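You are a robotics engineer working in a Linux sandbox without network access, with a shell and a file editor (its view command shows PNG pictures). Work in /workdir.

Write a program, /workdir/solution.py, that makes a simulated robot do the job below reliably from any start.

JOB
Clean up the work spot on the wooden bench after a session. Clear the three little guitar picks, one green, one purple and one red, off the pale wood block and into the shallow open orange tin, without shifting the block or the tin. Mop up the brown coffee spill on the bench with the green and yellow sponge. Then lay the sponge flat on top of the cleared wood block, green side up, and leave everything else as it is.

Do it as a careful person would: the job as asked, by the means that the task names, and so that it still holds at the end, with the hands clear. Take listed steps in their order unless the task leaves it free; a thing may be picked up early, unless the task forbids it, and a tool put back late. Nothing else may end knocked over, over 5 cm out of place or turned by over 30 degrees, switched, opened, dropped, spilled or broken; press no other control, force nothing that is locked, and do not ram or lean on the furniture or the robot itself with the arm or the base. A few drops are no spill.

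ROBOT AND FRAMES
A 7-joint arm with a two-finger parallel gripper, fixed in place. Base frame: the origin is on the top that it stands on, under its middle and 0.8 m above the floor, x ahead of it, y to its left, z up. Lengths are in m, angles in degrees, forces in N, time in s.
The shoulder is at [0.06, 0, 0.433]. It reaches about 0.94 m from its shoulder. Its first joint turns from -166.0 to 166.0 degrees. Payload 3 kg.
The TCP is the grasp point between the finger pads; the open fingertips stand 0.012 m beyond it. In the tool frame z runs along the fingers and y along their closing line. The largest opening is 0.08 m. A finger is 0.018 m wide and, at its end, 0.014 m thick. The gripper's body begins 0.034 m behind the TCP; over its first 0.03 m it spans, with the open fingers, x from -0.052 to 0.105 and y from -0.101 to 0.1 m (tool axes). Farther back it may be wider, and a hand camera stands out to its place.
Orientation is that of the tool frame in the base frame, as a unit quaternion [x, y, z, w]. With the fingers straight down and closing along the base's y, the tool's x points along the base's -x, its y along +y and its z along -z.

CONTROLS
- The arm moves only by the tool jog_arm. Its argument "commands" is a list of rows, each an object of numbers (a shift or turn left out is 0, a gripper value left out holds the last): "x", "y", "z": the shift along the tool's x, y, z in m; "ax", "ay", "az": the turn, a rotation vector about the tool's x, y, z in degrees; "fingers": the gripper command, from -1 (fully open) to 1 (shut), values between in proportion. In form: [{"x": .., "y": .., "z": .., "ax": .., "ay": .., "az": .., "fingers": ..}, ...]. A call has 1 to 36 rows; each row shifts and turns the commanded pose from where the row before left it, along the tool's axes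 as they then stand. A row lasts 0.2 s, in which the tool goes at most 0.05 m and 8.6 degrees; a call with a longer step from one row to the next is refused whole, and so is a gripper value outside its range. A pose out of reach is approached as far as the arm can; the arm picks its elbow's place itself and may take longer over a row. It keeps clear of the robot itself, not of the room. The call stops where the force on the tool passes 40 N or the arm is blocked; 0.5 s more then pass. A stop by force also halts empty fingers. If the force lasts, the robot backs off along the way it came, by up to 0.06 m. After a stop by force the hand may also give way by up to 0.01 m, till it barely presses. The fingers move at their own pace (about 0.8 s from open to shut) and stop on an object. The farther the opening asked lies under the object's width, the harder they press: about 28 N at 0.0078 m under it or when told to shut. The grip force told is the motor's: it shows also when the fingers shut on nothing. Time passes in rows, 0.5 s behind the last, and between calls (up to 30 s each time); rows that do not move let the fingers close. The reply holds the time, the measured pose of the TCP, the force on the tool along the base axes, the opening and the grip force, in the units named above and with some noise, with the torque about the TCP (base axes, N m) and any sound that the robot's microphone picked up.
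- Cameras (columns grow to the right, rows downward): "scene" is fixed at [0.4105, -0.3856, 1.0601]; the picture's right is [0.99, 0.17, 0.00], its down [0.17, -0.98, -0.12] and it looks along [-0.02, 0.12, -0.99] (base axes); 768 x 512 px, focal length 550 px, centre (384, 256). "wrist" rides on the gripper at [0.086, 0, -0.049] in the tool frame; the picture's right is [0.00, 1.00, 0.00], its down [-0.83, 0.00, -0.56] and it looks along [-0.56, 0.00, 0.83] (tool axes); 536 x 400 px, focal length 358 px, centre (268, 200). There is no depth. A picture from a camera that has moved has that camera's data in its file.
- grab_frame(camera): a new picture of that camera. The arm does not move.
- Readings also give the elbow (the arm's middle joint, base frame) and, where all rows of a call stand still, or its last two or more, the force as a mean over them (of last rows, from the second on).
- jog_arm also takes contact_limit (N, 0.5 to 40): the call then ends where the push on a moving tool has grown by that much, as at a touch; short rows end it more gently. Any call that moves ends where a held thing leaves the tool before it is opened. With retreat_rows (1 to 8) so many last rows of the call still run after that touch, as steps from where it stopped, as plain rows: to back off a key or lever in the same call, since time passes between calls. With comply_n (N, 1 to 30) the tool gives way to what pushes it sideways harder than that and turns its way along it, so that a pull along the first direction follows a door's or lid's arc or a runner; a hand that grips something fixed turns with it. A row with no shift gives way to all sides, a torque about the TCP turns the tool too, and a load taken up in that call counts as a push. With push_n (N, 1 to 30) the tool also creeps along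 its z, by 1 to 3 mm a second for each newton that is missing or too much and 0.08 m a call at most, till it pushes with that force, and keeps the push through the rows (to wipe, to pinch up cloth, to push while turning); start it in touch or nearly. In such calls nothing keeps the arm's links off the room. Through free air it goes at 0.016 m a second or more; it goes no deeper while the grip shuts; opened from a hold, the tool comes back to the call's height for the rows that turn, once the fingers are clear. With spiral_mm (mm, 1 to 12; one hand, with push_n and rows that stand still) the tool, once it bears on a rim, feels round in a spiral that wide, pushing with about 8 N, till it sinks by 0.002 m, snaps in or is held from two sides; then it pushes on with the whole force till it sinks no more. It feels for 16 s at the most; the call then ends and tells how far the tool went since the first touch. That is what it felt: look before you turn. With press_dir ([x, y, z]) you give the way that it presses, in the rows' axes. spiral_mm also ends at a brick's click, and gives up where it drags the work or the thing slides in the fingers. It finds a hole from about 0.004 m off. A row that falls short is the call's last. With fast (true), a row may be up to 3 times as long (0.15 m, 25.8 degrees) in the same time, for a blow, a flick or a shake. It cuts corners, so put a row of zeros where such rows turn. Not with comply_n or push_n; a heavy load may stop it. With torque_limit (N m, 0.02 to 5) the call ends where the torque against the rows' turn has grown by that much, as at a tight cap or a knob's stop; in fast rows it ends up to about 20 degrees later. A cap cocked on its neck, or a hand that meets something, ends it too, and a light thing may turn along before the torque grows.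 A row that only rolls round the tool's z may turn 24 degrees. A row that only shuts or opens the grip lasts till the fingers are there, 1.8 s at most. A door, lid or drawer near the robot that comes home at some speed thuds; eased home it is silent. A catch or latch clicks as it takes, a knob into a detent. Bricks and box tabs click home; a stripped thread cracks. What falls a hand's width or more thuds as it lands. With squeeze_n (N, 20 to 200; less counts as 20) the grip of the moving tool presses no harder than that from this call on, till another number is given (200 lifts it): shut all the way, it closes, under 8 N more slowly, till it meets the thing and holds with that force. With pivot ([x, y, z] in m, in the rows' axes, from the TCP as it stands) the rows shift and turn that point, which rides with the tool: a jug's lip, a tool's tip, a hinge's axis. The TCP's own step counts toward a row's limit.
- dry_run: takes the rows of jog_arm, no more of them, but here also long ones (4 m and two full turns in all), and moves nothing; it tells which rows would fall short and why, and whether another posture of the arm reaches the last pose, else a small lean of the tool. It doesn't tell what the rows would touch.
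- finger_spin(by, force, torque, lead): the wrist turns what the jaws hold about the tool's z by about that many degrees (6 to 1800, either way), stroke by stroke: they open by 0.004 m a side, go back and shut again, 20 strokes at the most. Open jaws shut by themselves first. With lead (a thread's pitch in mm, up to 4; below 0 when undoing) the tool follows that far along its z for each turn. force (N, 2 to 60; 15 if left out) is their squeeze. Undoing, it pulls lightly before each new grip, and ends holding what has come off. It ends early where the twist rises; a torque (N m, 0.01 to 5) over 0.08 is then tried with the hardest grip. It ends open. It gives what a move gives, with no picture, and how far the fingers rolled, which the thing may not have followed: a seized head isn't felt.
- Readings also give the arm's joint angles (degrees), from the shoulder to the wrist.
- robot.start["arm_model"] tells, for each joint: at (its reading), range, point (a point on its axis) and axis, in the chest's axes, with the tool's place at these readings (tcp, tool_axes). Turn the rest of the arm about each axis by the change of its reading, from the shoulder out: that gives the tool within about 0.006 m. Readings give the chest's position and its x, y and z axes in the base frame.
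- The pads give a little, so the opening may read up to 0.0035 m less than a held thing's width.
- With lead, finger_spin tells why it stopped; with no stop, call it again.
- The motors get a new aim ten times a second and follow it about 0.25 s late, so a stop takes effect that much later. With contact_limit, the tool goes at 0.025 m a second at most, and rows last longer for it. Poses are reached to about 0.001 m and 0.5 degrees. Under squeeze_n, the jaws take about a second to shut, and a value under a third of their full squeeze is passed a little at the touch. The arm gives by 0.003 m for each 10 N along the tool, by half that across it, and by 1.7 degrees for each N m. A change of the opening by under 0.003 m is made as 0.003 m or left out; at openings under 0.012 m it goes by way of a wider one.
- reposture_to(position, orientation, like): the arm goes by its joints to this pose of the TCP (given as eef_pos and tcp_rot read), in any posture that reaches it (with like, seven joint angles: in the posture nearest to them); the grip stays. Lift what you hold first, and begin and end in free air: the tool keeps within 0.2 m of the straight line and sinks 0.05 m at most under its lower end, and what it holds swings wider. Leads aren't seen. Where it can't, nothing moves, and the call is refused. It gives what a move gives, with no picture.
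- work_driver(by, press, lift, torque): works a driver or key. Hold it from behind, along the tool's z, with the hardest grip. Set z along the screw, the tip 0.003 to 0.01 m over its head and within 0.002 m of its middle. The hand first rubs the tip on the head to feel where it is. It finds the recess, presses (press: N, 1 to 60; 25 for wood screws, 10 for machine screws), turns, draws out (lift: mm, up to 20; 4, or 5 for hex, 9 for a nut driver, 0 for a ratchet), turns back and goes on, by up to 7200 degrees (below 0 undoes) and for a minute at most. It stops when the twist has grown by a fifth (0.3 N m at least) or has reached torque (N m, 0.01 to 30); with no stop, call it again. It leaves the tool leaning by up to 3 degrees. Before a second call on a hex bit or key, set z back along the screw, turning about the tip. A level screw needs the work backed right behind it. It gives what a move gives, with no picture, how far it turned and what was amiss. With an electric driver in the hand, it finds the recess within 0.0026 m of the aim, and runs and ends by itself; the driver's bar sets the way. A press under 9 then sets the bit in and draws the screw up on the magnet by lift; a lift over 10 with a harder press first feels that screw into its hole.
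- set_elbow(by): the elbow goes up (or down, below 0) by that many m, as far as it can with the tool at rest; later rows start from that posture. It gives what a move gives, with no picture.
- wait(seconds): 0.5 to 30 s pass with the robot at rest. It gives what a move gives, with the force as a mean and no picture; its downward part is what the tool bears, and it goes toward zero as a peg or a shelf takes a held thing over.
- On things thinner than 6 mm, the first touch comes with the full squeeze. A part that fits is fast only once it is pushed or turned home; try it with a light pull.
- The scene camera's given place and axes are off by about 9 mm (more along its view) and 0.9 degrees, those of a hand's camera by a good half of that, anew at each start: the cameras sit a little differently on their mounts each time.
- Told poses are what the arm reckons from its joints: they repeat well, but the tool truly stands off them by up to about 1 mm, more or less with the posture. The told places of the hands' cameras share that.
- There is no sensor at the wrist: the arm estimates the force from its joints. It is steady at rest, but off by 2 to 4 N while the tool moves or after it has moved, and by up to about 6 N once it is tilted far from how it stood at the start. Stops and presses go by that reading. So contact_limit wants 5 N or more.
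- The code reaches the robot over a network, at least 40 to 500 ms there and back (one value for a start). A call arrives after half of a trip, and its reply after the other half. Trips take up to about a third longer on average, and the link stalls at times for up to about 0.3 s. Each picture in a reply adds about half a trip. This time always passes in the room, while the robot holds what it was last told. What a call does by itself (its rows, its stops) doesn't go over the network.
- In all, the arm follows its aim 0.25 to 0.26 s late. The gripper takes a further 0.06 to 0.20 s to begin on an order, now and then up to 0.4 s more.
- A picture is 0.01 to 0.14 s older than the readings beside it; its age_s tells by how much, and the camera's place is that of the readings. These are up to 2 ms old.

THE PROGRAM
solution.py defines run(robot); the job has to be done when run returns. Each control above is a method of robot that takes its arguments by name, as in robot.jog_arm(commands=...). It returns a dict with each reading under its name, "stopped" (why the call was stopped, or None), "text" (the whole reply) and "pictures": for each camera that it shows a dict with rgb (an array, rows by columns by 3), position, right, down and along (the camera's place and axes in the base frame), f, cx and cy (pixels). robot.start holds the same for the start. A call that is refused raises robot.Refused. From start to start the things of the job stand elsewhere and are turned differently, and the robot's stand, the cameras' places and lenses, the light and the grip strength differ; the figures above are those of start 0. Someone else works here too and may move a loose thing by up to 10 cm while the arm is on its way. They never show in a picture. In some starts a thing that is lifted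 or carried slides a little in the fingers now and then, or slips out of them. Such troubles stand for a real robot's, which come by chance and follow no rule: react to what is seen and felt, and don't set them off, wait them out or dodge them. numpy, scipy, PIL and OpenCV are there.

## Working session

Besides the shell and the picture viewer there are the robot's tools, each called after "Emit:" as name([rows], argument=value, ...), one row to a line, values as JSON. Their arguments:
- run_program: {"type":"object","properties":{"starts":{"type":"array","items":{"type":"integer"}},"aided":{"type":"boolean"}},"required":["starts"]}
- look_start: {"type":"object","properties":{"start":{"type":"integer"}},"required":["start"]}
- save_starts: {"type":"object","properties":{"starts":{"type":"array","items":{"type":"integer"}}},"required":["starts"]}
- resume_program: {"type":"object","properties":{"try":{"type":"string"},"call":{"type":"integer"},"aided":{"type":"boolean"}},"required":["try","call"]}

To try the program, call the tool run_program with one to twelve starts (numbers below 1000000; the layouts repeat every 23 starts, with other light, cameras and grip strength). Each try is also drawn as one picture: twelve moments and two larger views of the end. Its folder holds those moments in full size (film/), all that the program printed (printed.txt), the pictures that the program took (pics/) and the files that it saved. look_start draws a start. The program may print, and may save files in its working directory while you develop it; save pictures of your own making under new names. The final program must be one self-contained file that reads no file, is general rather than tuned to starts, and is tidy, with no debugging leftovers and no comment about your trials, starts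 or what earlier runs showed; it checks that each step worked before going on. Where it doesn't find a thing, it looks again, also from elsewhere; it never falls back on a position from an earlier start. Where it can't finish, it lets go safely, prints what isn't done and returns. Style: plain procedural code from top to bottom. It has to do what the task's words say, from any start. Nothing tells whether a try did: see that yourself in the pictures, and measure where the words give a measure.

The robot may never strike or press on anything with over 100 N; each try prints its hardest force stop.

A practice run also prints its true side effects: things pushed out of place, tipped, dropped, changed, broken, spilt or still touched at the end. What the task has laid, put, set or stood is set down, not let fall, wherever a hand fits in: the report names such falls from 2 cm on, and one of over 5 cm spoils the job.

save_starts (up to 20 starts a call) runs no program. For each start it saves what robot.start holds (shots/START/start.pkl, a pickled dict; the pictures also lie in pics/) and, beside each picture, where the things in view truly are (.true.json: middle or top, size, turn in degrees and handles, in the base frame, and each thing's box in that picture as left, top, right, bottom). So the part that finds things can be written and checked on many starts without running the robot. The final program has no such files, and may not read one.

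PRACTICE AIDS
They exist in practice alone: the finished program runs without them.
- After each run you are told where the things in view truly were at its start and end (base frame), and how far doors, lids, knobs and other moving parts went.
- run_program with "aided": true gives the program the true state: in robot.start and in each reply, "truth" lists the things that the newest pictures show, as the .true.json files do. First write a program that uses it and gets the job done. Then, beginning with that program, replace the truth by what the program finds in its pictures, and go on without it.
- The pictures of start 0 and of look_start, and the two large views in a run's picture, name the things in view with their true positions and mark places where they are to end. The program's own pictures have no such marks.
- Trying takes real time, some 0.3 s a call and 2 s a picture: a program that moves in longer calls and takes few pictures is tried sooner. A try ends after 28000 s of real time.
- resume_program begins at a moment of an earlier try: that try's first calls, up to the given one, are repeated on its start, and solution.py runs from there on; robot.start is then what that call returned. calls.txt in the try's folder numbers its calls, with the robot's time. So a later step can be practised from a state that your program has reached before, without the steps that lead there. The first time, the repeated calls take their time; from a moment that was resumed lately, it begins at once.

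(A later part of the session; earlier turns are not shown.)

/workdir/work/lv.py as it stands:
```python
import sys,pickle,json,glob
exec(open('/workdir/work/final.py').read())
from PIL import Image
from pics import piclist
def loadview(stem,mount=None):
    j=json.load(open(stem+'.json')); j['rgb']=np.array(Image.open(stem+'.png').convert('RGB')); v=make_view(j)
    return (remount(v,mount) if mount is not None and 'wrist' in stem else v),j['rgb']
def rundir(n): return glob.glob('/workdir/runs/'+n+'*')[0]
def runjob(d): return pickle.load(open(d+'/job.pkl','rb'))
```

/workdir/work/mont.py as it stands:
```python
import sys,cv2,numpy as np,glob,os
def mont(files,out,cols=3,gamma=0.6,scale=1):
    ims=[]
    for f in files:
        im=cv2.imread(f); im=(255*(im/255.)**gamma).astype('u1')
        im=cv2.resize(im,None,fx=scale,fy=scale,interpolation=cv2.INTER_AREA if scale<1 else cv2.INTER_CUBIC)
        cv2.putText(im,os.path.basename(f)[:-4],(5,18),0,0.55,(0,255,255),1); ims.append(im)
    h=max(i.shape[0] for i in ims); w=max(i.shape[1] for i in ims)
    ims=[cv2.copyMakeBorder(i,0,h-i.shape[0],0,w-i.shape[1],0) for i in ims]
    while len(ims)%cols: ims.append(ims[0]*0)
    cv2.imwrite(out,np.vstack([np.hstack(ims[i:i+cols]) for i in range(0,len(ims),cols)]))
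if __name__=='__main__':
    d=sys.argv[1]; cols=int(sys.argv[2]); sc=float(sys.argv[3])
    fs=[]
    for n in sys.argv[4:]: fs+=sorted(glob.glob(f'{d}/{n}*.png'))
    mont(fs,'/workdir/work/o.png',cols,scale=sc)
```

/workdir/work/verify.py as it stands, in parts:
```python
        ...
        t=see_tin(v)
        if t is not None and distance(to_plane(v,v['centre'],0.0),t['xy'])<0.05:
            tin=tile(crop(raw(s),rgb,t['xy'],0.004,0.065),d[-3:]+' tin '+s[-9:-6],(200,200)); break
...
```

Emit:
run_program(starts=[312,313,314,315,316,317,318,319,320,321,322])

```text
start 312: the program ran to its end; ended at 288 s after 201 calls; force stops 0; side effects: none; picture: runs/049_start312/film.png
truly, at the start (base frame, m): guitar pick middle [0.39, 0.128, 0.046], turned 0.0 degrees; orange pick tin middle [0.286, 0.252, 0.01], turned -179.0 degrees; guitar pick middle [0.44, 0.128, 0.046], turned 0.0 degrees; guitar pick middle [0.49, 0.115, 0.046], turned -91.0 degrees; sponge middle [0.546, -0.077, 0.016]; wood block middle [0.44, 0.13, 0.023], turned 0.0 degrees; egg shaker middle [0.63, 0.15, 0.02], turned 30.0 degrees
truly, at the end (base frame, m): guitar pick middle [0.276, 0.241, 0.006], turned 68.0 degrees; orange pick tin middle [0.286, 0.252, 0.01], turned -179.0 degrees; guitar pick middle [0.274, 0.256, 0.005], turned 68.0 degrees; guitar pick middle [0.298, 0.242, 0.005], turned -66.0 degrees; sponge middle [0.443, 0.132, 0.061]; wood block middle [0.445, 0.132, 0.023], turned 0.0 degrees; backup drive copy key middle [0.415, 0.332, 0.053], slid to -0.0 (shut 0.0, open 0.002); egg shaker middle [0.63, 0.15, 0.02], turned 30.0 degrees; rechargeable cell middle [0.203, 0.161, 0.006], turned 0.0 degrees; backup drive middle [0.45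, 0.39, 0.025], turned 0.0 degrees; rechargeable cell middle [0.167, 0.161, 0.006], turned 0.0 degrees; rechargeable cell middle [0.131, 0.161, 0.006], turned 0.0 degrees; metronome release switch middle [0.72, 0.229, 0.036], turned to -7.0 degrees (shut -7.0, open 7.0); metronome pendulum middle [0.72, 0.26, 0.047], turned to -0.0 degrees (shut -32.0, open 32.0); metronome middle [0.72, 0.293, 0.11], turned 0.0 degrees; mug middle [0.19, 0.45, 0.048], turned 40.0 degrees
truly, parts that move: backup drive copy key slides from 0 (shut) to 2 (open) mm: -0 at the start, -0 to -0 on the way, -0 at the end; backup drive erase key slides from 0 (shut) to 2 (open) mm: -0 at the start, -0 to -0 on the way, -0 at the end; metronome release switch turns from -7 (shut) to 7 (open) degrees: -7 at the start, -7 to -7 on the way, -7 at the end; cell charger refresh key slides from 0 (shut) to 2 (open) mm: -0 at the start, -0 to -0 on the way, -0 at the end; metronome pendulum turns from -32 (shut) to 32 (open) degrees: -0 at the start, -0 to -0 on the way, -0 at the end
All done.

start 313: the program ran to its end; ended at 284 s after 206 calls; force stops 0; side effects: none; picture: runs/049_start313/film.png
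truly, at the start (base frame, m): guitar pick middle [0.533, 0.145, 0.046], turned 171.0 degrees; orange pick tin middle [0.433, -0.013, 0.01], turned 35.0 degrees; guitar pick middle [0.502, 0.128, 0.046], turned 0.0 degrees; guitar pick middle [0.568, 0.123, 0.046], turned 64.0 degrees; sponge middle [0.803, 0.022, 0.016]; wood block middle [0.502, 0.13, 0.023], turned 0.0 degrees; egg shaker middle [0.692, 0.15, 0.02], turned 30.0 degrees; rechargeable cell middle [0.265, 0.161, 0.006], turned 0.0 degrees; rechargeable cell middle [0.229, 0.161, 0.006], turned 0.0 degrees
truly, at the end (base frame, m): guitar pick middle [0.445, -0.025, 0.006], turned 56.0 degrees; orange pick tin middle [0.433, -0.013, 0.01], turned 35.0 degrees; guitar pick middle [0.418, 0.005, 0.006], turned 12.0 degrees; guitar pick middle [0.43, -0.01, 0.005], turned 58.0 degrees; sponge middle [0.504, 0.131, 0.061]; wood block middle [0.503, 0.131, 0.023], turned 0.0 degrees; backup drive erase key middle [0.485, 0.332, 0.053], slid to -0.0 (shut 0.0, open 0.002); backup drive copy key middle [0.415, 0.332, 0.053], slid to -0.0 (shut 0.0, open 0.002); egg shaker middle [0.692, 0.15, 0.02], turned 30.0 degrees; backup drive middle [0.45, 0.39, 0.025], turned 0.0 degrees; metronome tempo weight middle [0.782, 0.255, 0.14], slid to 0.04 (shut 0.0, open 0.075); metronome release switch middle [0.782, 0.229, 0.036], turned to -7.0 degrees (shut -7.0, open 7.0); metronome pendulum middle [0.782, 0.26, 0.047], turned to -0.0 degrees (shut -32.0, open 32.0); metronome middle [0.782, 0.293, 0.11], turned 0.0 degrees
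truly, parts that move: backup drive erase key slides from 0 (shut) to 2 (open) mm: -0 at the start, -0 to -0 on the way, -0 at the end; metronome tempo weight slides from 0 (shut) to 75 (open) mm: 40 at the start, 40 to 40 on the way, 40 at the end; backup drive copy key slides from 0 (shut) to 2 (open) mm: -0 at the start, -0 to -0 on the way, -0 at the end; metronome release switch turns from -7 (shut) to 7 (open) degrees: -7 at the start, -7 to -7 on the way, -7 at the end; metronome pendulum turns from -32 (shut) to 32 (open) degrees: -0 at the start, -0 to -0 on the way, -0 at the end
All done.

start 314: the program ran to its end; ended at 292 s after 206 calls; force stops 0; side effects: none; picture: runs/049_start314/film.png
truly, at the start (base frame, m): guitar pick middle [0.668, 0.203, 0.046], turned -104.0 degrees; orange pick tin middle [0.433, 0.098, 0.01], turned 153.0 degrees; guitar pick middle [0.7, 0.191, 0.046], turned 0.0 degrees; guitar pick middle [0.762, 0.197, 0.046], turned 51.0 degrees; sponge middle [0.862, 0.058, 0.016]; wood block middle [0.7, 0.193, 0.023], turned 0.0 degrees; rechargeable cell middle [0.463, 0.223, 0.006], turned 0.0 degrees; rechargeable cell middle [0.427, 0.223, 0.006], turned 0.0 degrees; rechargeable cell middle [0.391, 0.223, 0.006], turned 0.0 degrees; rechargeable cell middle [0.355, 0.223, 0.006], turned 0.0 degrees; cell tester test key middle [0.278, 0.247, 0.031], slid to -0.0 (shut 0.0, open 0.002); cell tester middle [0.26, 0.263, 0.014], turned 0.0 degrees
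truly, at the end (base frame, m): guitar pick middle [0.441, 0.088, 0.005], turned -140.0 degrees; orange pick tin middle [0.433, 0.098, 0.01], turned 153.0 degrees; guitar pick middle [0.441, 0.122, 0.006], turned -51.0 degrees; guitar pick middle [0.427, 0.112, 0.005], turned 85.0 degrees; sponge middle [0.701, 0.192, 0.061]; wood block middle [0.7, 0.193, 0.023], turned 0.0 degrees; backup drive copy key middle [0.715, 0.332, 0.053], slid to -0.0 (shut 0.0, open 0.002); backup drive erase key middle [0.785, 0.332, 0.053], slid to -0.0 (shut 0.0, open 0.002); egg shaker middle [0.89, 0.213, 0.02], turned 30.0 degrees; backup drive middle [0.75, 0.39, 0.025], turned 0.0 degrees; metronome release switch middle [0.98, 0.292, 0.036], turned to -7.0 degrees (shut -7.0, open 7.0); metronome pendulum middle [0.98, 0.323, 0.047], turned to -0.0 degrees (shut -32.0, open 32.0); rechargeable cell middle [0.463, 0.223, 0.006], turned 0.0 degrees; metronome middle [0.98, 0.356, 0.11], turned 0.0 degrees; rechargeable cell middle [0.427, 0.223, 0.006], turned 0.0 degrees; mug middle [0.49, 0.45, 0.048], turned 40.0 degrees
truly, parts that move: cell tester test key slides from 0 (shut) to 2 (open) mm: -0 at the start, -0 to -0 on the way, -0 at the end; backup drive copy key slides from 0 (shut) to 2 (open) mm: -0 at the start, -0 to -0 on the way, -0 at the end; backup drive erase key slides from 0 (shut) to 2 (open) mm: -0 at the start, -0 to -0 on the way, -0 at the end; metronome release switch turns from -7 (shut) to 7 (open) degrees: -7 at the start, -7 to -7 on the way, -7 at the end; metronome pendulum turns from -32 (shut) to 32 (open) degrees: -0 at the start, -0 to -0 on the way, -0 at the end; lead tester test key slides from 0 (shut) to 2 (open) mm: -0 at the start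, -0 to -0 on the way, -0 at the end
All done.

start 315: the program ran to its end; ended at 270 s after 195 calls; force stops 0; side effects: none; picture: runs/049_start315/film.png
truly, at the start (base frame, m): guitar pick middle [0.386, -0.205, 0.046], turned -45.0 degrees; orange pick tin middle [0.366, -0.088, 0.01], turned -36.0 degrees; guitar pick middle [0.422, -0.24, 0.046], turned -45.0 degrees; guitar pick middle [0.439, -0.269, 0.046], turned 35.0 degrees; sponge middle [0.51, -0.623, 0.016]; wood block middle [0.423, -0.239, 0.023], turned -45.0 degrees; metronome tempo weight middle [0.709, -0.349, 0.14], slid to 0.04 (shut 0.0, open 0.075); egg shaker middle [0.571, -0.359, 0.02], turned -15.0 degrees; backup drive erase key middle [0.578, -0.108, 0.053], slid to -0.0 (shut 0.0, open 0.002); backup drive copy key middle [0.528, -0.059, 0.053], slid to -0.0 (shut 0.0, open 0.002); metronome release switch middle [0.691, -0.367, 0.036], turned to -7.0 degrees (shut -7.0, open 7.0); metronome middle [0.736, -0.322, 0.11], turned -45.0 degrees; metronome pendulum middle [0.713, -0.345, 0.047], turned to -0.0 degrees (shut -32.0, open 32.0); backup drive middle [0.594, -0.042, 0.025], turned -45.0 degrees; metronome winding key middle [0.801, -0.36, 0.04], turned to 0.0 degrees (shut 0.0, open 360.0); rechargeable cell middle [0.277, -0.05, 0.006], turned -45.0 degrees
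truly, at the end (base frame, m): orange pick tin middle [0.366, -0.088, 0.01], turned -36.0 degrees; sponge middle [0.424, -0.24, 0.061]; wood block middle [0.423, -0.24, 0.023], turned -45.0 degrees; backup drive erase key middle [0.578, -0.108, 0.053], slid to -0.0 (shut 0.0, open 0.002); egg shaker middle [0.571, -0.359, 0.02], turned -15.0 degrees; rechargeable cell middle [0.277, -0.05, 0.006], turned -45.0 degrees; backup drive middle [0.594, -0.042, 0.025], turned -45.0 degrees; rechargeable cell middle [0.251, -0.024, 0.006], turned -45.0 degrees; metronome tempo weight middle [0.709, -0.349, 0.14], slid to 0.04 (shut 0.0, open 0.075); rechargeable cell middle [0.226, 0.001, 0.006], turned -45.0 degrees; metronome release switch middle [0.691, -0.367, 0.036], turned to -7.0 degrees (shut -7.0, open 7.0); metronome pendulum middle [0.713, -0.345, 0.047], turned to -0.0 degrees (shut -32.0, open 32.0); metronome middle [0.736, -0.322, 0.11], turned -45.0 degrees; rechargeable cell middle [0.2, 0.027, 0.006], turned -45.0 degrees; cell tester test key middle [0.163, 0.098, 0.031], slid to -0.0 (shut 0.0, open 0.002); mug middle [0.453, 0.184, 0.048], turned -5.0 degrees
truly, parts that move: metronome tempo weight slides from 0 (shut) to 75 (open) mm: 40 at the start, 40 to 40 on the way, 40 at the end; backup drive erase key slides from 0 (shut) to 2 (open) mm: -0 at the start, -0 to -0 on the way, -0 at the end; backup drive copy key slides from 0 (shut) to 2 (open) mm: -0 at the start, -0 to -0 on the way, -0 at the end; metronome release switch turns from -7 (shut) to 7 (open) degrees: -7 at the start, -7 to -7 on the way, -7 at the end; metronome pendulum turns from -32 (shut) to 32 (open) degrees: -0 at the start, -0 to -0 on the way, -0 at the end; metronome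 winding key turns from 0 (shut) to 360 (open) degrees: 0 at the start, 0 to 0 on the way, 0 at the end; cell tester test key slides from 0 (shut) to 2 (open) mm: -0 at the start, -0 to -0 on the way, -0 at the end
All done.

start 316: the program ran to its end; ended at 280 s after 206 calls; force stops 0; side effects: none; picture: runs/049_start316/film.png
truly, at the start (base frame, m): guitar pick middle [0.382, -0.141, 0.046], turned -173.0 degrees; orange pick tin middle [0.634, 0.005, 0.01], turned -144.0 degrees; guitar pick middle [0.343, -0.128, 0.046], turned 180.0 degrees; guitar pick middle [0.313, -0.116, 0.046], turned 7.0 degrees; sponge middle [0.272, 0.069, 0.016]; wood block middle [0.343, -0.13, 0.023], turned 180.0 degrees; rechargeable cell middle [0.58, -0.161, 0.006], turned 180.0 degrees; rechargeable cell middle [0.616, -0.161, 0.006], turned 180.0 degrees; rechargeable cell middle [0.652, -0.161, 0.006], turned 180.0 degrees
truly, at the end (base frame, m): guitar pick middle [0.651, -0.006, 0.006], turned 177.0 degrees; orange pick tin middle [0.634, 0.005, 0.01], turned -144.0 degrees; guitar pick middle [0.639, 0.021, 0.006], turned -78.0 degrees; guitar pick middle [0.635, 0.008, 0.005], turned 58.0 degrees; sponge middle [0.343, -0.132, 0.061]; wood block middle [0.344, -0.13, 0.023], turned 180.0 degrees; backup drive copy key middle [0.285, -0.332, 0.053], slid to -0.0 (shut 0.0, open 0.002); backup drive erase key middle [0.215, -0.332, 0.053], slid to -0.0 (shut 0.0, open 0.002); metronome tempo weight middle [0.063, -0.255, 0.14], slid to 0.04 (shut 0.0, open 0.075); backup drive middle [0.25, -0.39, 0.025], turned 180.0 degrees; rechargeable cell middle [0.58, -0.161, 0.006], turned 180.0 degrees; metronome release switch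 middle [0.063, -0.229, 0.036], turned to -7.0 degrees (shut -7.0, open 7.0); metronome pendulum middle [0.063, -0.26, 0.047], turned to -0.0 degrees (shut -32.0, open 32.0); metronome middle [0.063, -0.293, 0.11], turned 180.0 degrees; rechargeable cell middle [0.616, -0.161, 0.006], turned 180.0 degrees; rechargeable cell middle [0.652, -0.161, 0.006], turned 180.0 degrees
truly, parts that move: backup drive copy key slides from 0 (shut) to 2 (open) mm: -0 at the start, -0 to -0 on the way, -0 at the end; metronome tempo weight slides from 0 (shut) to 75 (open) mm: 40 at the start, 40 to 40 on the way, 40 at the end; backup drive erase key slides from 0 (shut) to 2 (open) mm: -0 at the start, -0 to -0 on the way, -0 at the end; metronome release switch turns from -7 (shut) to 7 (open) degrees: -7 at the start, -7 to -7 on the way, -7 at the end; metronome pendulum turns from -32 (shut) to 32 (open) degrees: -0 at the start, -0 to -0 on the way, -0 at the end; cell tester test key slides from 0 (shut) to 2 (open) mm: -0 at the start, -0 to -0 on the way, -0 at the end
All done.

start 317: the program ran to its end; ended at 435 s after 318 calls; force stops 0; side effects: none; picture: runs/049_start317/film.png
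truly, at the start (base frame, m): guitar pick middle [0.353, 0.143, 0.046], turned -140.0 degrees; orange pick tin middle [0.108, 0.269, 0.01], turned 39.0 degrees; guitar pick middle [0.382, 0.128, 0.046], turned 0.0 degrees; guitar pick middle [0.408, 0.127, 0.046], turned -109.0 degrees; sponge middle [0.61, 0.037, 0.016]; wood block middle [0.382, 0.13, 0.023], turned 0.0 degrees; egg shaker middle [0.572, 0.15, 0.02], turned 30.0 degrees; metronome tempo weight middle [0.662, 0.255, 0.14], slid to 0.04 (shut 0.0, open 0.075)
truly, at the end (base frame, m): guitar pick middle [0.109, 0.28, 0.006], turned -63.0 degrees; orange pick tin middle [0.108, 0.269, 0.01], turned 38.0 degrees; guitar pick middle [0.12, 0.258, 0.005], turned 122.0 degrees; guitar pick middle [0.096, 0.281, 0.005], turned -150.0 degrees; sponge middle [0.381, 0.129, 0.061]; wood block middle [0.381, 0.129, 0.023], turned 0.0 degrees; backup drive copy key middle [0.365, 0.332, 0.053], slid to -0.0 (shut 0.0, open 0.002); backup drive erase key middle [0.435, 0.332, 0.053], slid to -0.0 (shut 0.0, open 0.002); egg shaker middle [0.572, 0.15, 0.02], turned 30.0 degrees; backup drive middle [0.4, 0.39, 0.025], turned 0.0 degrees; metronome tempo weight middle [0.662, 0.255, 0.14], slid to 0.04 (shut 0.0, open 0.075); metronome release switch middle [0.662, 0.229, 0.036], turned to -7.0 degrees (shut -7.0, open 7.0); metronome pendulum middle [0.662, 0.26, 0.047], turned to -0.0 degrees (shut -32.0, open 32.0); metronome middle [0.662, 0.293, 0.11], turned 0.0 degrees; mug middle [0.14, 0.45, 0.048], turned 40.0 degrees
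truly, parts that move: metronome tempo weight slides from 0 (shut) to 75 (open) mm: 40 at the start, 40 to 40 on the way, 40 at the end; backup drive copy key slides from 0 (shut) to 2 (open) mm: -0 at the start, -0 to -0 on the way, -0 at the end; backup drive erase key slides from 0 (shut) to 2 (open) mm: -0 at the start, -0 to -0 on the way, -0 at the end; metronome release switch turns from -7 (shut) to 7 (open) degrees: -7 at the start, -7 to -7 on the way, -7 at the end; metronome pendulum turns from -32 (shut) to 32 (open) degrees: -0 at the start, -0 to -0 on the way, -0 at the end; cell charger refresh key slides from 0 (shut) to 2 (open) mm: -0 at the start, -0 to -0 on the way, -0 at the end; cell tester test key slides from 0 (shut) to 2 (open) mm: -0 at the start, -0 to -0 on the way, -0 at the end; lead tester test key slides from 0 (shut) to 2 (open) mm: -0 at the start, -0 to -0 on the way, -0 at the end
All done.

start 318: the program ran to its end; ended at 276 s after 193 calls; force stops 0; side effects: none; picture: runs/049_start318/film.png
truly, at the start (base frame, m): guitar pick middle [0.39, 0.123, 0.046], turned -107.0 degrees; orange pick tin middle [0.282, 0.124, 0.01], turned 175.0 degrees; guitar pick middle [0.43, 0.128, 0.046], turned 0.0 degrees; guitar pick middle [0.461, 0.118, 0.046], turned 173.0 degrees; sponge middle [0.712, 0.015, 0.016]; wood block middle [0.43, 0.13, 0.023], turned 0.0 degrees; backup drive copy key middle [0.415, 0.332, 0.053], slid to -0.0 (shut 0.0, open 0.002); backup drive erase key middle [0.485, 0.332, 0.053], slid to -0.0 (shut 0.0, open 0.002); backup drive middle [0.45, 0.39, 0.025], turned 0.0 degrees; rechargeable cell middle [0.193, 0.161, 0.006], turned 0.0 degrees; CD case middle [0.333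, 0.533, 0.543], turned 0.0 degrees; CD case middle [0.344, 0.533, 0.543], turned 0.0 degrees; CD case middle [0.355, 0.533, 0.543], turned 0.0 degrees; steel bookend middle [0.453, 0.54, 0.541], turned 0.0 degrees; CD case middle [0.322, 0.535, 0.543], turned 0.0 degrees; CD case middle [0.311, 0.534, 0.543], turned 0.0 degrees
truly, at the end (base frame, m): orange pick tin middle [0.282, 0.124, 0.01], turned 175.0 degrees; sponge middle [0.43, 0.132, 0.061]; wood block middle [0.432, 0.13, 0.023], turned 0.0 degrees; backup drive copy key middle [0.415, 0.332, 0.053], slid to -0.0 (shut 0.0, open 0.002); backup drive erase key middle [0.485, 0.332, 0.053], slid to -0.0 (shut 0.0, open 0.002); egg shaker middle [0.62, 0.15, 0.02], turned 30.0 degrees; backup drive middle [0.45, 0.39, 0.025], turned 0.0 degrees; metronome tempo weight middle [0.71, 0.255, 0.14], slid to 0.04 (shut 0.0, open 0.075); metronome release switch middle [0.71, 0.229, 0.036], turned to -7.0 degrees (shut -7.0, open 7.0); metronome pendulum middle [0.71, 0.26, 0.047], turned to -0.0 degrees (shut -32.0, open 32.0); metronome middle [0.71, 0.293, 0.11], turned 0.0 degrees; mug middle [0.19, 0.45, 0.048], turned 40.0 degrees; metronome winding key middle [0.783, 0.312, 0.04], turned to 0.0 degrees (shut 0.0, open 360.0)
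truly, parts that move: backup drive copy key slides from 0 (shut) to 2 (open) mm: -0 at the start, -0 to -0 on the way, -0 at the end; backup drive erase key slides from 0 (shut) to 2 (open) mm: -0 at the start, -0 to -0 on the way, -0 at the end; metronome tempo weight slides from 0 (shut) to 75 (open) mm: 40 at the start, 40 to 40 on the way, 40 at the end; metronome release switch turns from -7 (shut) to 7 (open) degrees: -7 at the start, -7 to -7 on the way, -7 at the end; metronome pendulum turns from -32 (shut) to 32 (open) degrees: -0 at the start, -0 to -0 on the way, -0 at the end; metronome winding key turns from 0 (shut) to 360 (open) degrees: 0 at the start, 0 to 0 on the way, 0 at the end
All done.

start 319: the program ran to its end; ended at 268 s after 201 calls; force stops 1, the hardest at 40 N; side effects: none; picture: runs/049_start319/film.png
truly, at the start (base frame, m): guitar pick middle [0.395, 0.124, 0.046], turned -94.0 degrees; orange pick tin middle [0.262, 0.267, 0.01], turned -159.0 degrees; guitar pick middle [0.443, 0.128, 0.046], turned 0.0 degrees; guitar pick middle [0.504, 0.141, 0.046], turned 151.0 degrees; sponge middle [0.417, -0.052, 0.016]; wood block middle [0.443, 0.13, 0.023], turned 0.0 degrees; backup drive copy key middle [0.415, 0.332, 0.053], slid to -0.0 (shut 0.0, open 0.002); backup drive erase key middle [0.485, 0.332, 0.053], slid to -0.0 (shut 0.0, open 0.002); backup drive middle [0.45, 0.39, 0.025], turned 0.0 degrees; mug middle [0.19, 0.45, 0.048], turned 40.0 degrees; rechargeable cell middle [0.206, 0.161, 0.006], turned 0.0 degrees; rechargeable cell middle [0.17, 0.161, 0.006], turned 0.0 degrees; rechargeable cell middle [0.134, 0.161, 0.006], turned 0.0 degrees; backup drive plug middle [0.52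, 0.629, 0.15], turned 0.0 degrees; metronome tempo weight middle [0.723, 0.255, 0.14], slid to 0.04 (shut 0.0, open 0.075); backup drive cord middle [0.492, 0.573, 0.034]
truly, at the end (base frame, m): sponge middle [0.444, 0.13, 0.061]; wood block middle [0.444, 0.131, 0.023], turned 0.0 degrees; egg shaker middle [0.633, 0.15, 0.02], turned 30.0 degrees; rechargeable cell middle [0.206, 0.161, 0.006], turned 0.0 degrees; backup drive middle [0.45, 0.39, 0.025], turned 0.0 degrees; rechargeable cell middle [0.17, 0.161, 0.006], turned 0.0 degrees; metronome tempo weight middle [0.723, 0.255, 0.14], slid to 0.04 (shut 0.0, open 0.075); rechargeable cell middle [0.134, 0.161, 0.006], turned 0.0 degrees; metronome release switch middle [0.723, 0.229, 0.036], turned to -7.0 degrees (shut -7.0, open 7.0); metronome pendulum middle [0.723, 0.26, 0.047], turned to -0.0 degrees (shut -32.0, open 32.0); metronome middle [0.723, 0.293, 0.11], turned 0.0 degrees
truly, parts that move: backup drive copy key slides from 0 (shut) to 2 (open) mm: -0 at the start, -0 to -0 on the way, -0 at the end; backup drive erase key slides from 0 (shut) to 2 (open) mm: -0 at the start, -0 to -0 on the way, -0 at the end; metronome tempo weight slides from 0 (shut) to 75 (open) mm: 40 at the start, 40 to 40 on the way, 40 at the end; metronome release switch turns from -7 (shut) to 7 (open) degrees: -7 at the start, -7 to -7 on the way, -7 at the end; metronome pendulum turns from -32 (shut) to 32 (open) degrees: -0 at the start, -0 to -0 on the way, -0 at the end; cell charger refresh key slides from 0 (shut) to 2 (open) mm: -0 at the start, -0 to -0 on the way, -0 at the end; cell tester test key slides from 0 (shut) to 2 (open) mm: -0 at the start, -0 to -0 on the way, -0 at the end
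All done.

start 320: the program ran to its end; ended at 286 s after 212 calls; force stops 0; side effects: none; picture: runs/049_start320/film.png
truly, at the start (base frame, m): guitar pick middle [0.41, 0.115, 0.046], turned 86.0 degrees; orange pick tin middle [0.415, 0.234, 0.01], turned -59.0 degrees; guitar pick middle [0.458, 0.128, 0.046], turned 0.0 degrees; guitar pick middle [0.491, 0.126, 0.046], turned 130.0 degrees; sponge middle [0.705, -0.085, 0.016]; wood block middle [0.458, 0.13, 0.023], turned 0.0 degrees; egg shaker middle [0.648, 0.15, 0.02], turned 30.0 degrees
truly, at the end (base frame, m): guitar pick middle [0.405, 0.236, 0.005], turned -158.0 degrees; orange pick tin middle [0.415, 0.234, 0.01], turned -59.0 degrees; guitar pick middle [0.411, 0.228, 0.008], turned 23.0 degrees; guitar pick middle [0.422, 0.227, 0.006], turned -161.0 degrees; sponge middle [0.459, 0.13, 0.061]; wood block middle [0.459, 0.13, 0.023], turned 0.0 degrees; backup drive copy key middle [0.415, 0.332, 0.053], slid to -0.0 (shut 0.0, open 0.002); backup drive erase key middle [0.485, 0.332, 0.053], slid to -0.0 (shut 0.0, open 0.002); egg shaker middle [0.648, 0.15, 0.02], turned 30.0 degrees; backup drive middle [0.45, 0.39, 0.025], turned 0.0 degrees; metronome tempo weight middle [0.738, 0.255, 0.14], slid to 0.04 (shut 0.0, open 0.075); rechargeable cell middle [0.149, 0.161, 0.006], turned 0.0 degrees; metronome release switch middle [0.738, 0.229, 0.036], turned to -7.0 degrees (shut -7.0, open 7.0); metronome pendulum middle [0.738, 0.26, 0.047], turned to -0.0 degrees (shut -32.0, open 32.0); metronome middle [0.738, 0.293, 0.11], turned 0.0 degrees
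truly, parts that move: metronome tempo weight slides from 0 (shut) to 75 (open) mm: 40 at the start, 40 to 40 on the way, 40 at the end; backup drive erase key slides from 0 (shut) to 2 (open) mm: -0 at the start, -0 to -0 on the way, -0 at the end; backup drive copy key slides from 0 (shut) to 2 (open) mm: -0 at the start, -0 to -0 on the way, -0 at the end; metronome release switch turns from -7 (shut) to 7 (open) degrees: -7 at the start, -7 to -7 on the way, -7 at the end; metronome pendulum turns from -32 (shut) to 32 (open) degrees: -0 at the start, -0 to -0 on the way, -0 at the end; cell charger refresh key slides from 0 (shut) to 2 (open) mm: -0 at the start, -0 to -0 on the way, -0 at the end
All done.

start 321: the program ran to its end; ended at 399 s after 238 calls; force stops 0; side effects: none; picture: runs/049_start321/film.png
truly, at the start (base frame, m): guitar pick middle [0.58, 0.104, 0.046], turned -29.0 degrees; orange pick tin middle [0.622, -0.031, 0.01], turned 43.0 degrees; guitar pick middle [0.6, 0.089, 0.046], turned 0.0 degrees; guitar pick middle [0.643, 0.078, 0.046], turned 128.0 degrees; sponge middle [0.92, 0.054, 0.016]; wood block middle [0.6, 0.091, 0.023], turned 0.0 degrees; steel bookend middle [0.269, 0.54, 0.541], turned 0.0 degrees; CD case middle [0.322, 0.535, 0.543], turned 0.0 degrees; CD case middle [0.356, 0.534, 0.543], turned 0.0 degrees; CD case middle [0.344, 0.537, 0.543], turned 0.0 degrees; CD case middle [0.367, 0.534, 0.543], turned 0.0 degrees; CD case middle [0.333, 0.54, 0.543], turned 0.0 degrees; CD case middle [0.378, 0.534, 0.543], turned 0.0 degrees; CD case middle [0.311, 0.539, 0.543], turned 0.0 degrees; CD case middle [0.3, 0.54, 0.543], turned 0.0 degrees; CD case middle [0.4, 0.533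, 0.543], turned 0.0 degrees
truly, at the end (base frame, m): guitar pick middle [0.632, -0.023, 0.005], turned 22.0 degrees; orange pick tin middle [0.622, -0.031, 0.01], turned 43.0 degrees; guitar pick middle [0.64, -0.048, 0.005], turned 65.0 degrees; guitar pick middle [0.606, -0.033, 0.005], turned 154.0 degrees; sponge middle [0.602, 0.091, 0.061]; wood block middle [0.601, 0.091, 0.023], turned 0.0 degrees; egg shaker middle [0.79, 0.111, 0.02], turned 30.0 degrees; backup drive copy key middle [0.615, 0.332, 0.053], slid to -0.0 (shut 0.0, open 0.002); backup drive erase key middle [0.685, 0.332, 0.053], slid to -0.0 (shut 0.0, open 0.002); metronome tempo weight middle [0.88, 0.216, 0.14], slid to 0.04 (shut 0.0, open 0.075); backup drive middle [0.65, 0.39, 0.025], turned 0.0 degrees; metronome release switch middle [0.88, 0.19, 0.036], turned to -7.0 degrees (shut -7.0, open 7.0); metronome pendulum middle [0.88, 0.221, 0.047], turned to -0.0 degrees (shut -32.0, open 32.0); metronome middle [0.88, 0.254, 0.11], turned 0.0 degrees; mug middle [0.39, 0.45, 0.048], turned 40.0 degrees; cell tester test key middle [0.178, 0.145, 0.031], slid to -0.0 (shut 0.0, open 0.002)
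truly, parts that move: backup drive copy key slides from 0 (shut) to 2 (open) mm: -0 at the start, -0 to -0 on the way, -0 at the end; backup drive erase key slides from 0 (shut) to 2 (open) mm: -0 at the start, -0 to -0 on the way, -0 at the end; metronome tempo weight slides from 0 (shut) to 75 (open) mm: 40 at the start, 40 to 40 on the way, 40 at the end; metronome pendulum turns from -32 (shut) to 32 (open) degrees: -0 at the start, -0 to -0 on the way, -0 at the end; metronome release switch turns from -7 (shut) to 7 (open) degrees: -7 at the start, -7 to -7 on the way, -7 at the end; metronome winding key turns from 0 (shut) to 360 (open) degrees: 0 at the start, 0 to 0 on the way, 0 at the end; cell tester test key slides from 0 (shut) to 2 (open) mm: -0 at the start, -0 to -0 on the way, -0 at the end
All done.

start 322: the program ran to its end; ended at 340 s after 196 calls; force stops 0; side effects: none; picture: runs/049_start322/film.png
truly, at the start (base frame, m): guitar pick middle [0.433, -0.195, 0.046], turned -140.0 degrees; orange pick tin middle [0.309, -0.17, 0.01], turned 140.0 degrees; guitar pick middle [0.463, -0.244, 0.046], turned -45.0 degrees; guitar pick middle [0.499, -0.279, 0.046], turned -45.0 degrees; sponge middle [0.66, -0.528, 0.016]; wood block middle [0.465, -0.242, 0.023], turned -45.0 degrees
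truly, at the end (base frame, m): orange pick tin middle [0.309, -0.17, 0.01], turned 140.0 degrees; guitar pick middle [0.322, -0.151, 0.006], turned -63.0 degrees; sponge middle [0.463, -0.242, 0.061]; wood block middle [0.465, -0.243, 0.023], turned -45.0 degrees; backup drive copy key middle [0.599, -0.129, 0.053], slid to -0.0 (shut 0.0, open 0.002); backup drive erase key middle [0.648, -0.179, 0.053], slid to -0.0 (shut 0.0, open 0.002); egg shaker middle [0.613, -0.362, 0.02], turned -15.0 degrees; backup drive middle [0.665, -0.113, 0.025], turned -45.0 degrees; metronome release switch middle [0.733, -0.37, 0.036], turned to -7.0 degrees (shut -7.0, open 7.0); metronome pendulum middle [0.755, -0.348, 0.047], turned to -0.0 degrees (shut -32.0, open 32.0); metronome middle [0.778, -0.325, 0.11], turned -45.0 degrees; mug middle [0.523, 0.113, 0.048], turned -5.0 degrees; cell tester test key middle [0.204, 0.094, 0.031], slid to -0.0 (shut 0.0, open 0.002)
truly, parts that move: backup drive copy key slides from 0 (shut) to 2 (open) mm: -0 at the start, -0 to -0 on the way, -0 at the end; backup drive erase key slides from 0 (shut) to 2 (open) mm: -0 at the start, -0 to -0 on the way, -0 at the end; metronome release switch turns from -7 (shut) to 7 (open) degrees: -7 at the start, -7 to -7 on the way, -7 at the end; metronome pendulum turns from -32 (shut) to 32 (open) degrees: -0 at the start, -0 to -0 on the way, -0 at the end; cell tester test key slides from 0 (shut) to 2 (open) mm: -0 at the start, -0 to -0 on the way, -0 at the end; cell charger refresh key slides from 0 (shut) to 2 (open) mm: -0 at the start, -0 to -0 on the way, -0 at the end
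All done.
```

```bash
cd /workdir/work; python3 - <<'E'
s=open('verify.py').read()
s=s.replace("t['xy'])<0.05:","t['xy'])<0.09:")
open('verify.py','w').write(s)
E
python3 verify.py v1.png ../runs/049_start31[2-7] & python3 verify.py v2.png ../runs/049_start31[89] ../runs/049_start32[0-2]; wait
```

```text
../runs/049_start312 no centred spill view
../runs/049_start312/pics/168_wrist [ 0.29999875 -0.04518524] [ 0.34811675 -0.07203476]
../runs/049_start313 no centred spill view
../runs/049_start313/pics/174_wrist [ 0.30666882 -0.04653205] [ 0.34760931 -0.06907868]
../runs/049_start318 no centred spill view
../runs/049_start318/pics/167_wrist [ 0.30462833 -0.04710931] [ 0.34291798 -0.06124243]
../runs/049_start319 no centred spill view
../runs/049_start319/pics/182_wrist [ 0.31041824 -0.0532835 ] [ 0.41745092 -0.03966064]
../runs/049_start320 no centred spill view
../runs/049_start320/pics/165_wrist [ 0.29545563 -0.04424464] [ 0.36049829 -0.0590185 ]
```

View /workdir/work/v1.png

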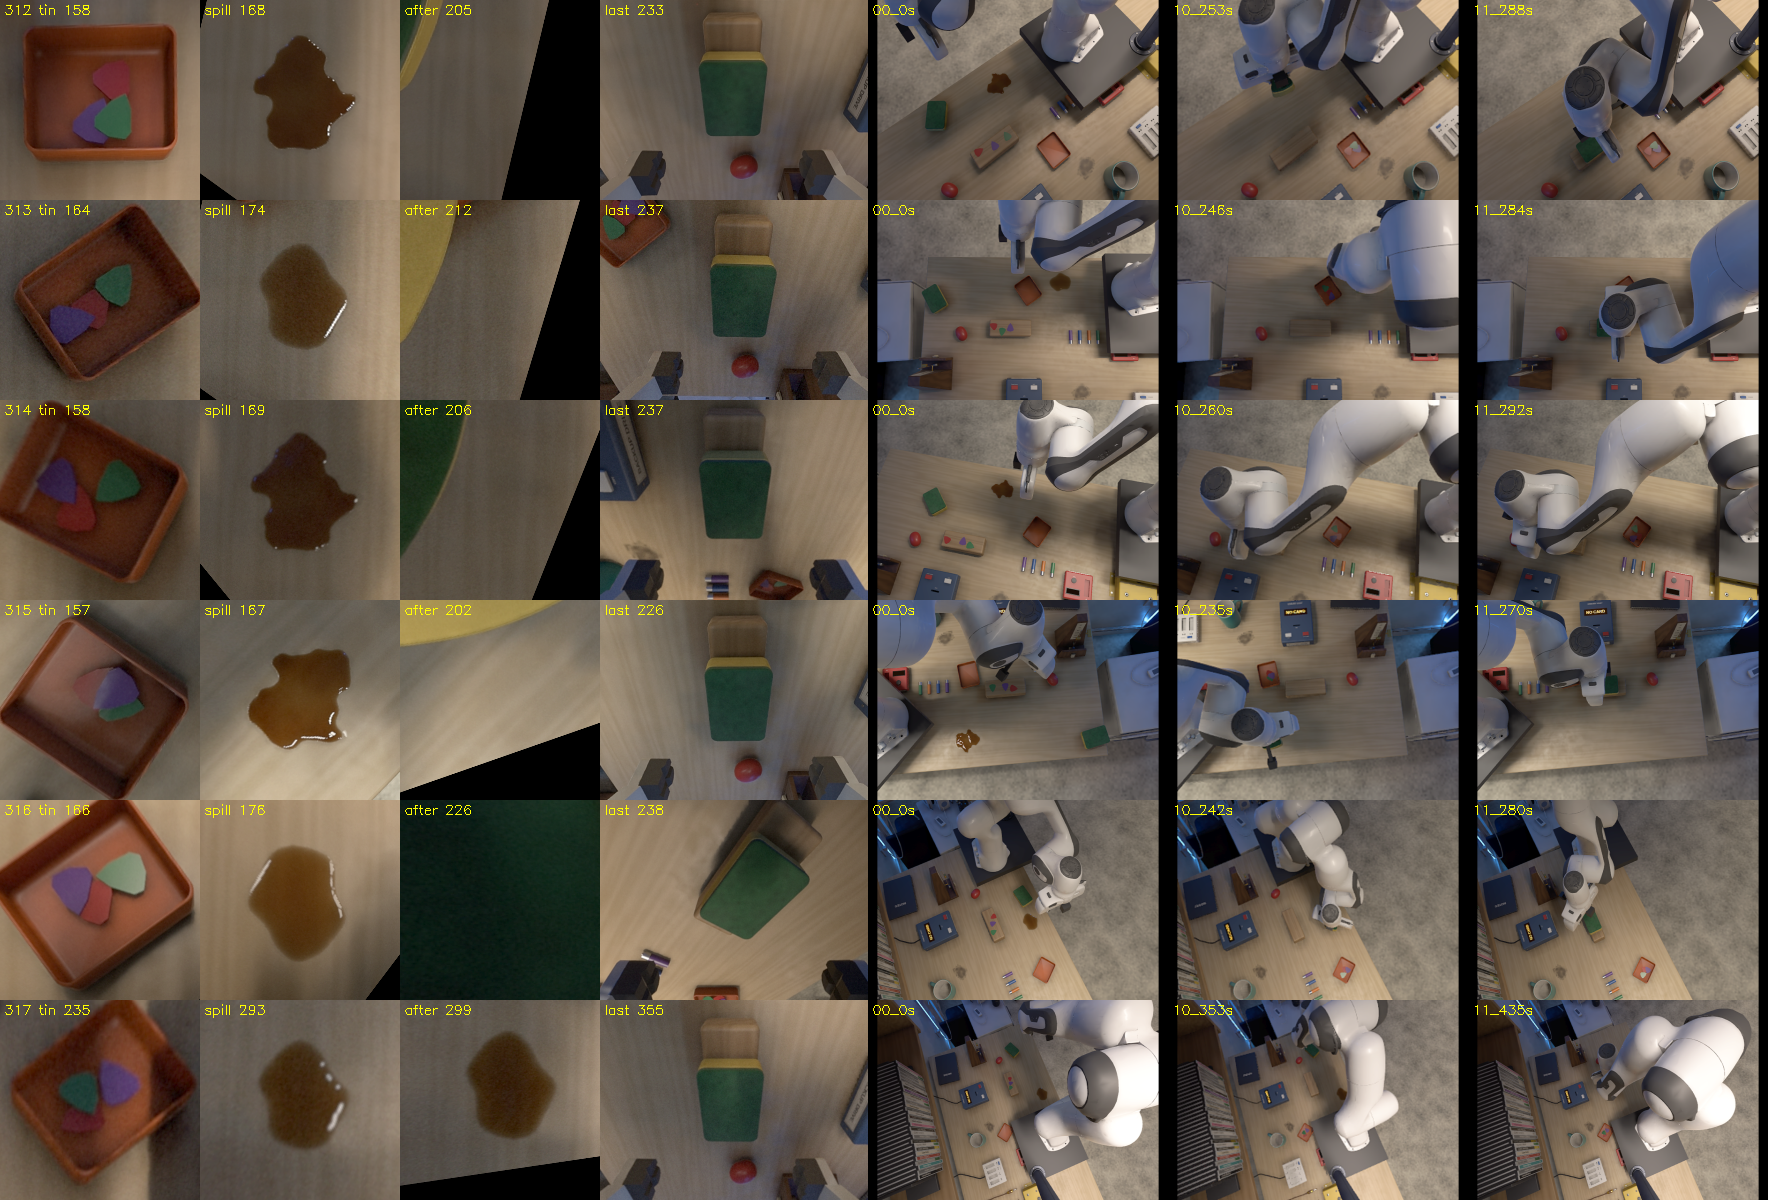

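View /workdir/work/v2.png

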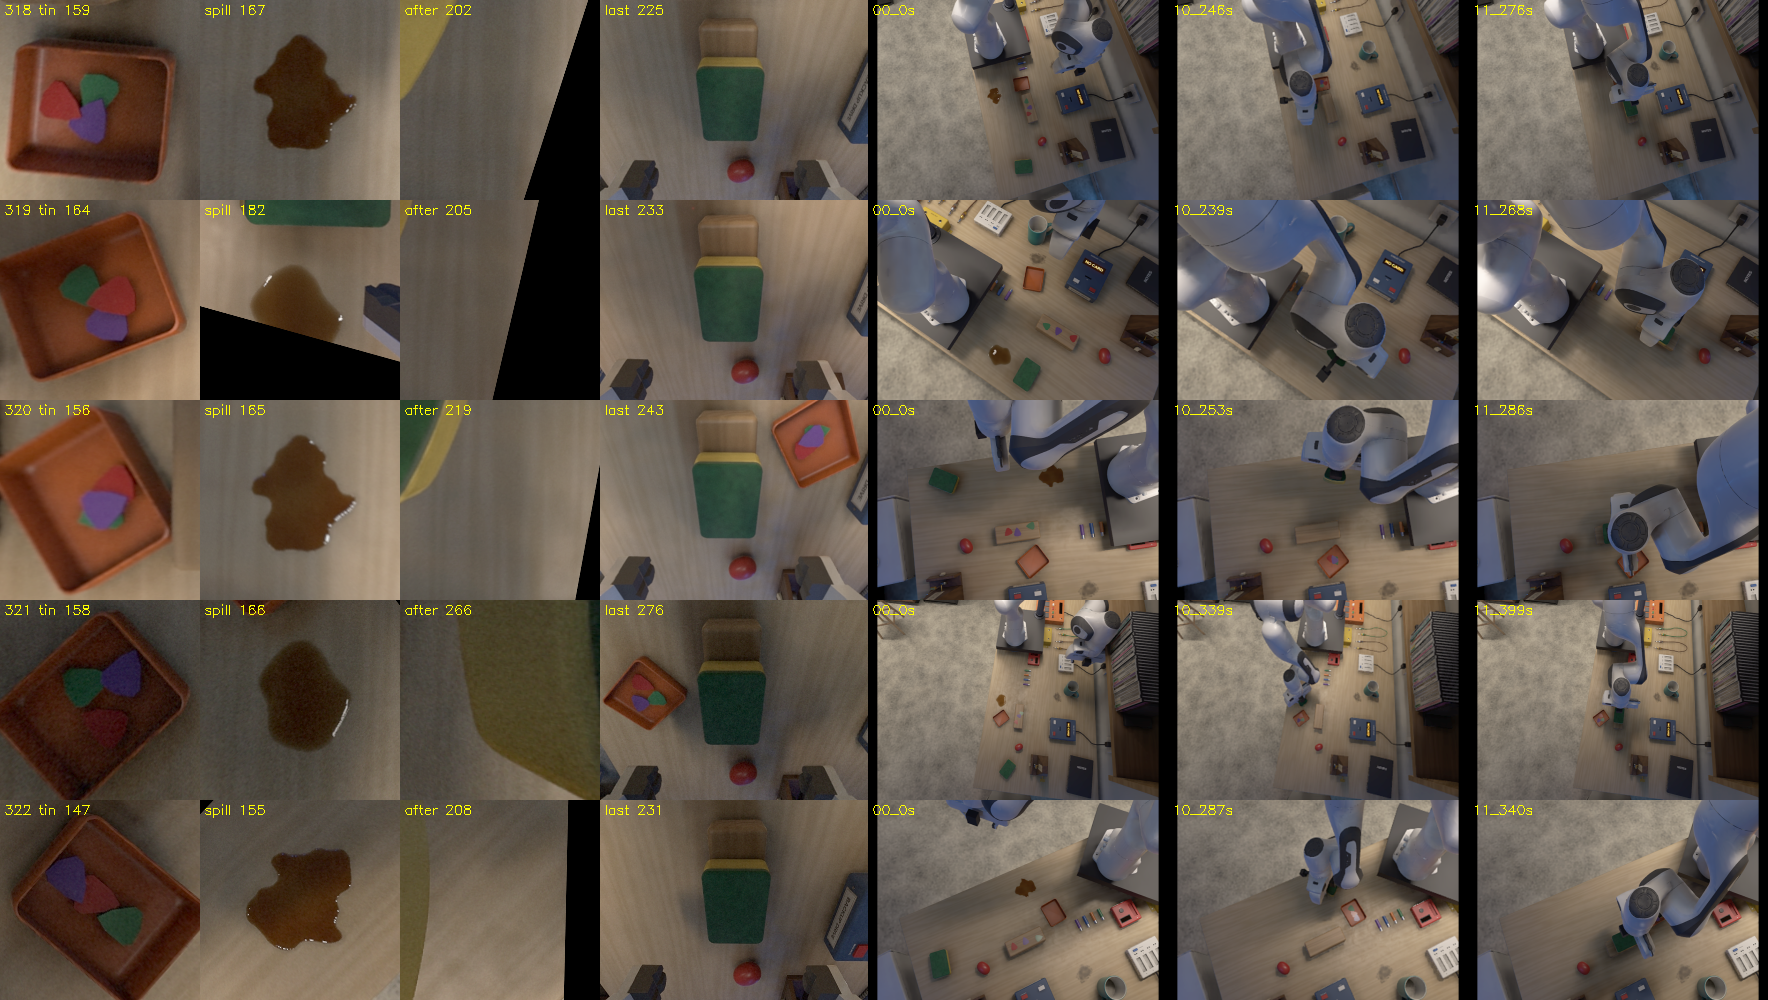

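```bash
cd /workdir/work; python3 - <<'E'
import sys; sys.path.insert(0,'/workdir/work')
from mont import mont
import glob
fs=[f for f in sorted(glob.glob('/workdir/runs/049_start317/pics/*wrist.png')) if 75<int(f.split('/')[-1][:3])]
print(len(fs))
mont(fs,'/workdir/work/o.png',7,scale=0.46)
E
cat ../runs/049_start317/calls.txt | sed -n 262,318p | tr '\n' ';'
```

```text
32
262 339.1 s reposture_to;263 340.6 s reposture_to;264 342.1 s jog_arm;265 342.2 s grab_frame;266 345.0 s reposture_to;267 346.4 s reposture_to;268 348.1 s reposture_to;269 348.2 s grab_frame;270 349.8 s reposture_to;271 351.4 s reposture_to;272 352.9 s reposture_to;273 354.0 s jog_arm;274 354.1 s grab_frame;275 358.0 s jog_arm;276 359.8 s jog_arm;277 360.8 s jog_arm;278 362.8 s jog_arm;279 363.7 s reposture_to;280 365.1 s reposture_to;281 366.5 s reposture_to;282 367.9 s jog_arm;283 370.9 s jog_arm;284 378.6 s jog_arm;285 386.2 s jog_arm;286 393.8 s jog_arm;287 394.9 s jog_arm;288 396.4 s jog_arm;289 397.8 s reposture_to;290 399.3 s reposture_to;291 399.4 s grab_frame;292 400.6 s reposture_to;293 400.7 s grab_frame;294 402.0 s jog_arm;295 402.9 s reposture_to;296 403.1 s grab_frame;297 404.2 s jog_arm;298 405.4 s reposture_to;299 406.9 s reposture_to;300 407.0 s grab_frame;301 408.4 s reposture_to;302 409.9 s reposture_to;303 411.5 s reposture_to;304 413.0 s reposture_to;305 414.6 s reposture_to;306 416.1 s reposture_to;307 416.2 s grab_frame;308 420.6 s reposture_to;309 422.1 s reposture_to;310 423.6 s reposture_to;311 425.1 s jog_arm;312 427.9 s jog_arm;313 429.8 s jog_arm;314 430.8 s jog_arm;315 431.9 s jog_arm;316 433.3 s reposture_to;317 433.4 s grab_frame;318 434.5 s jog_arm;
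```

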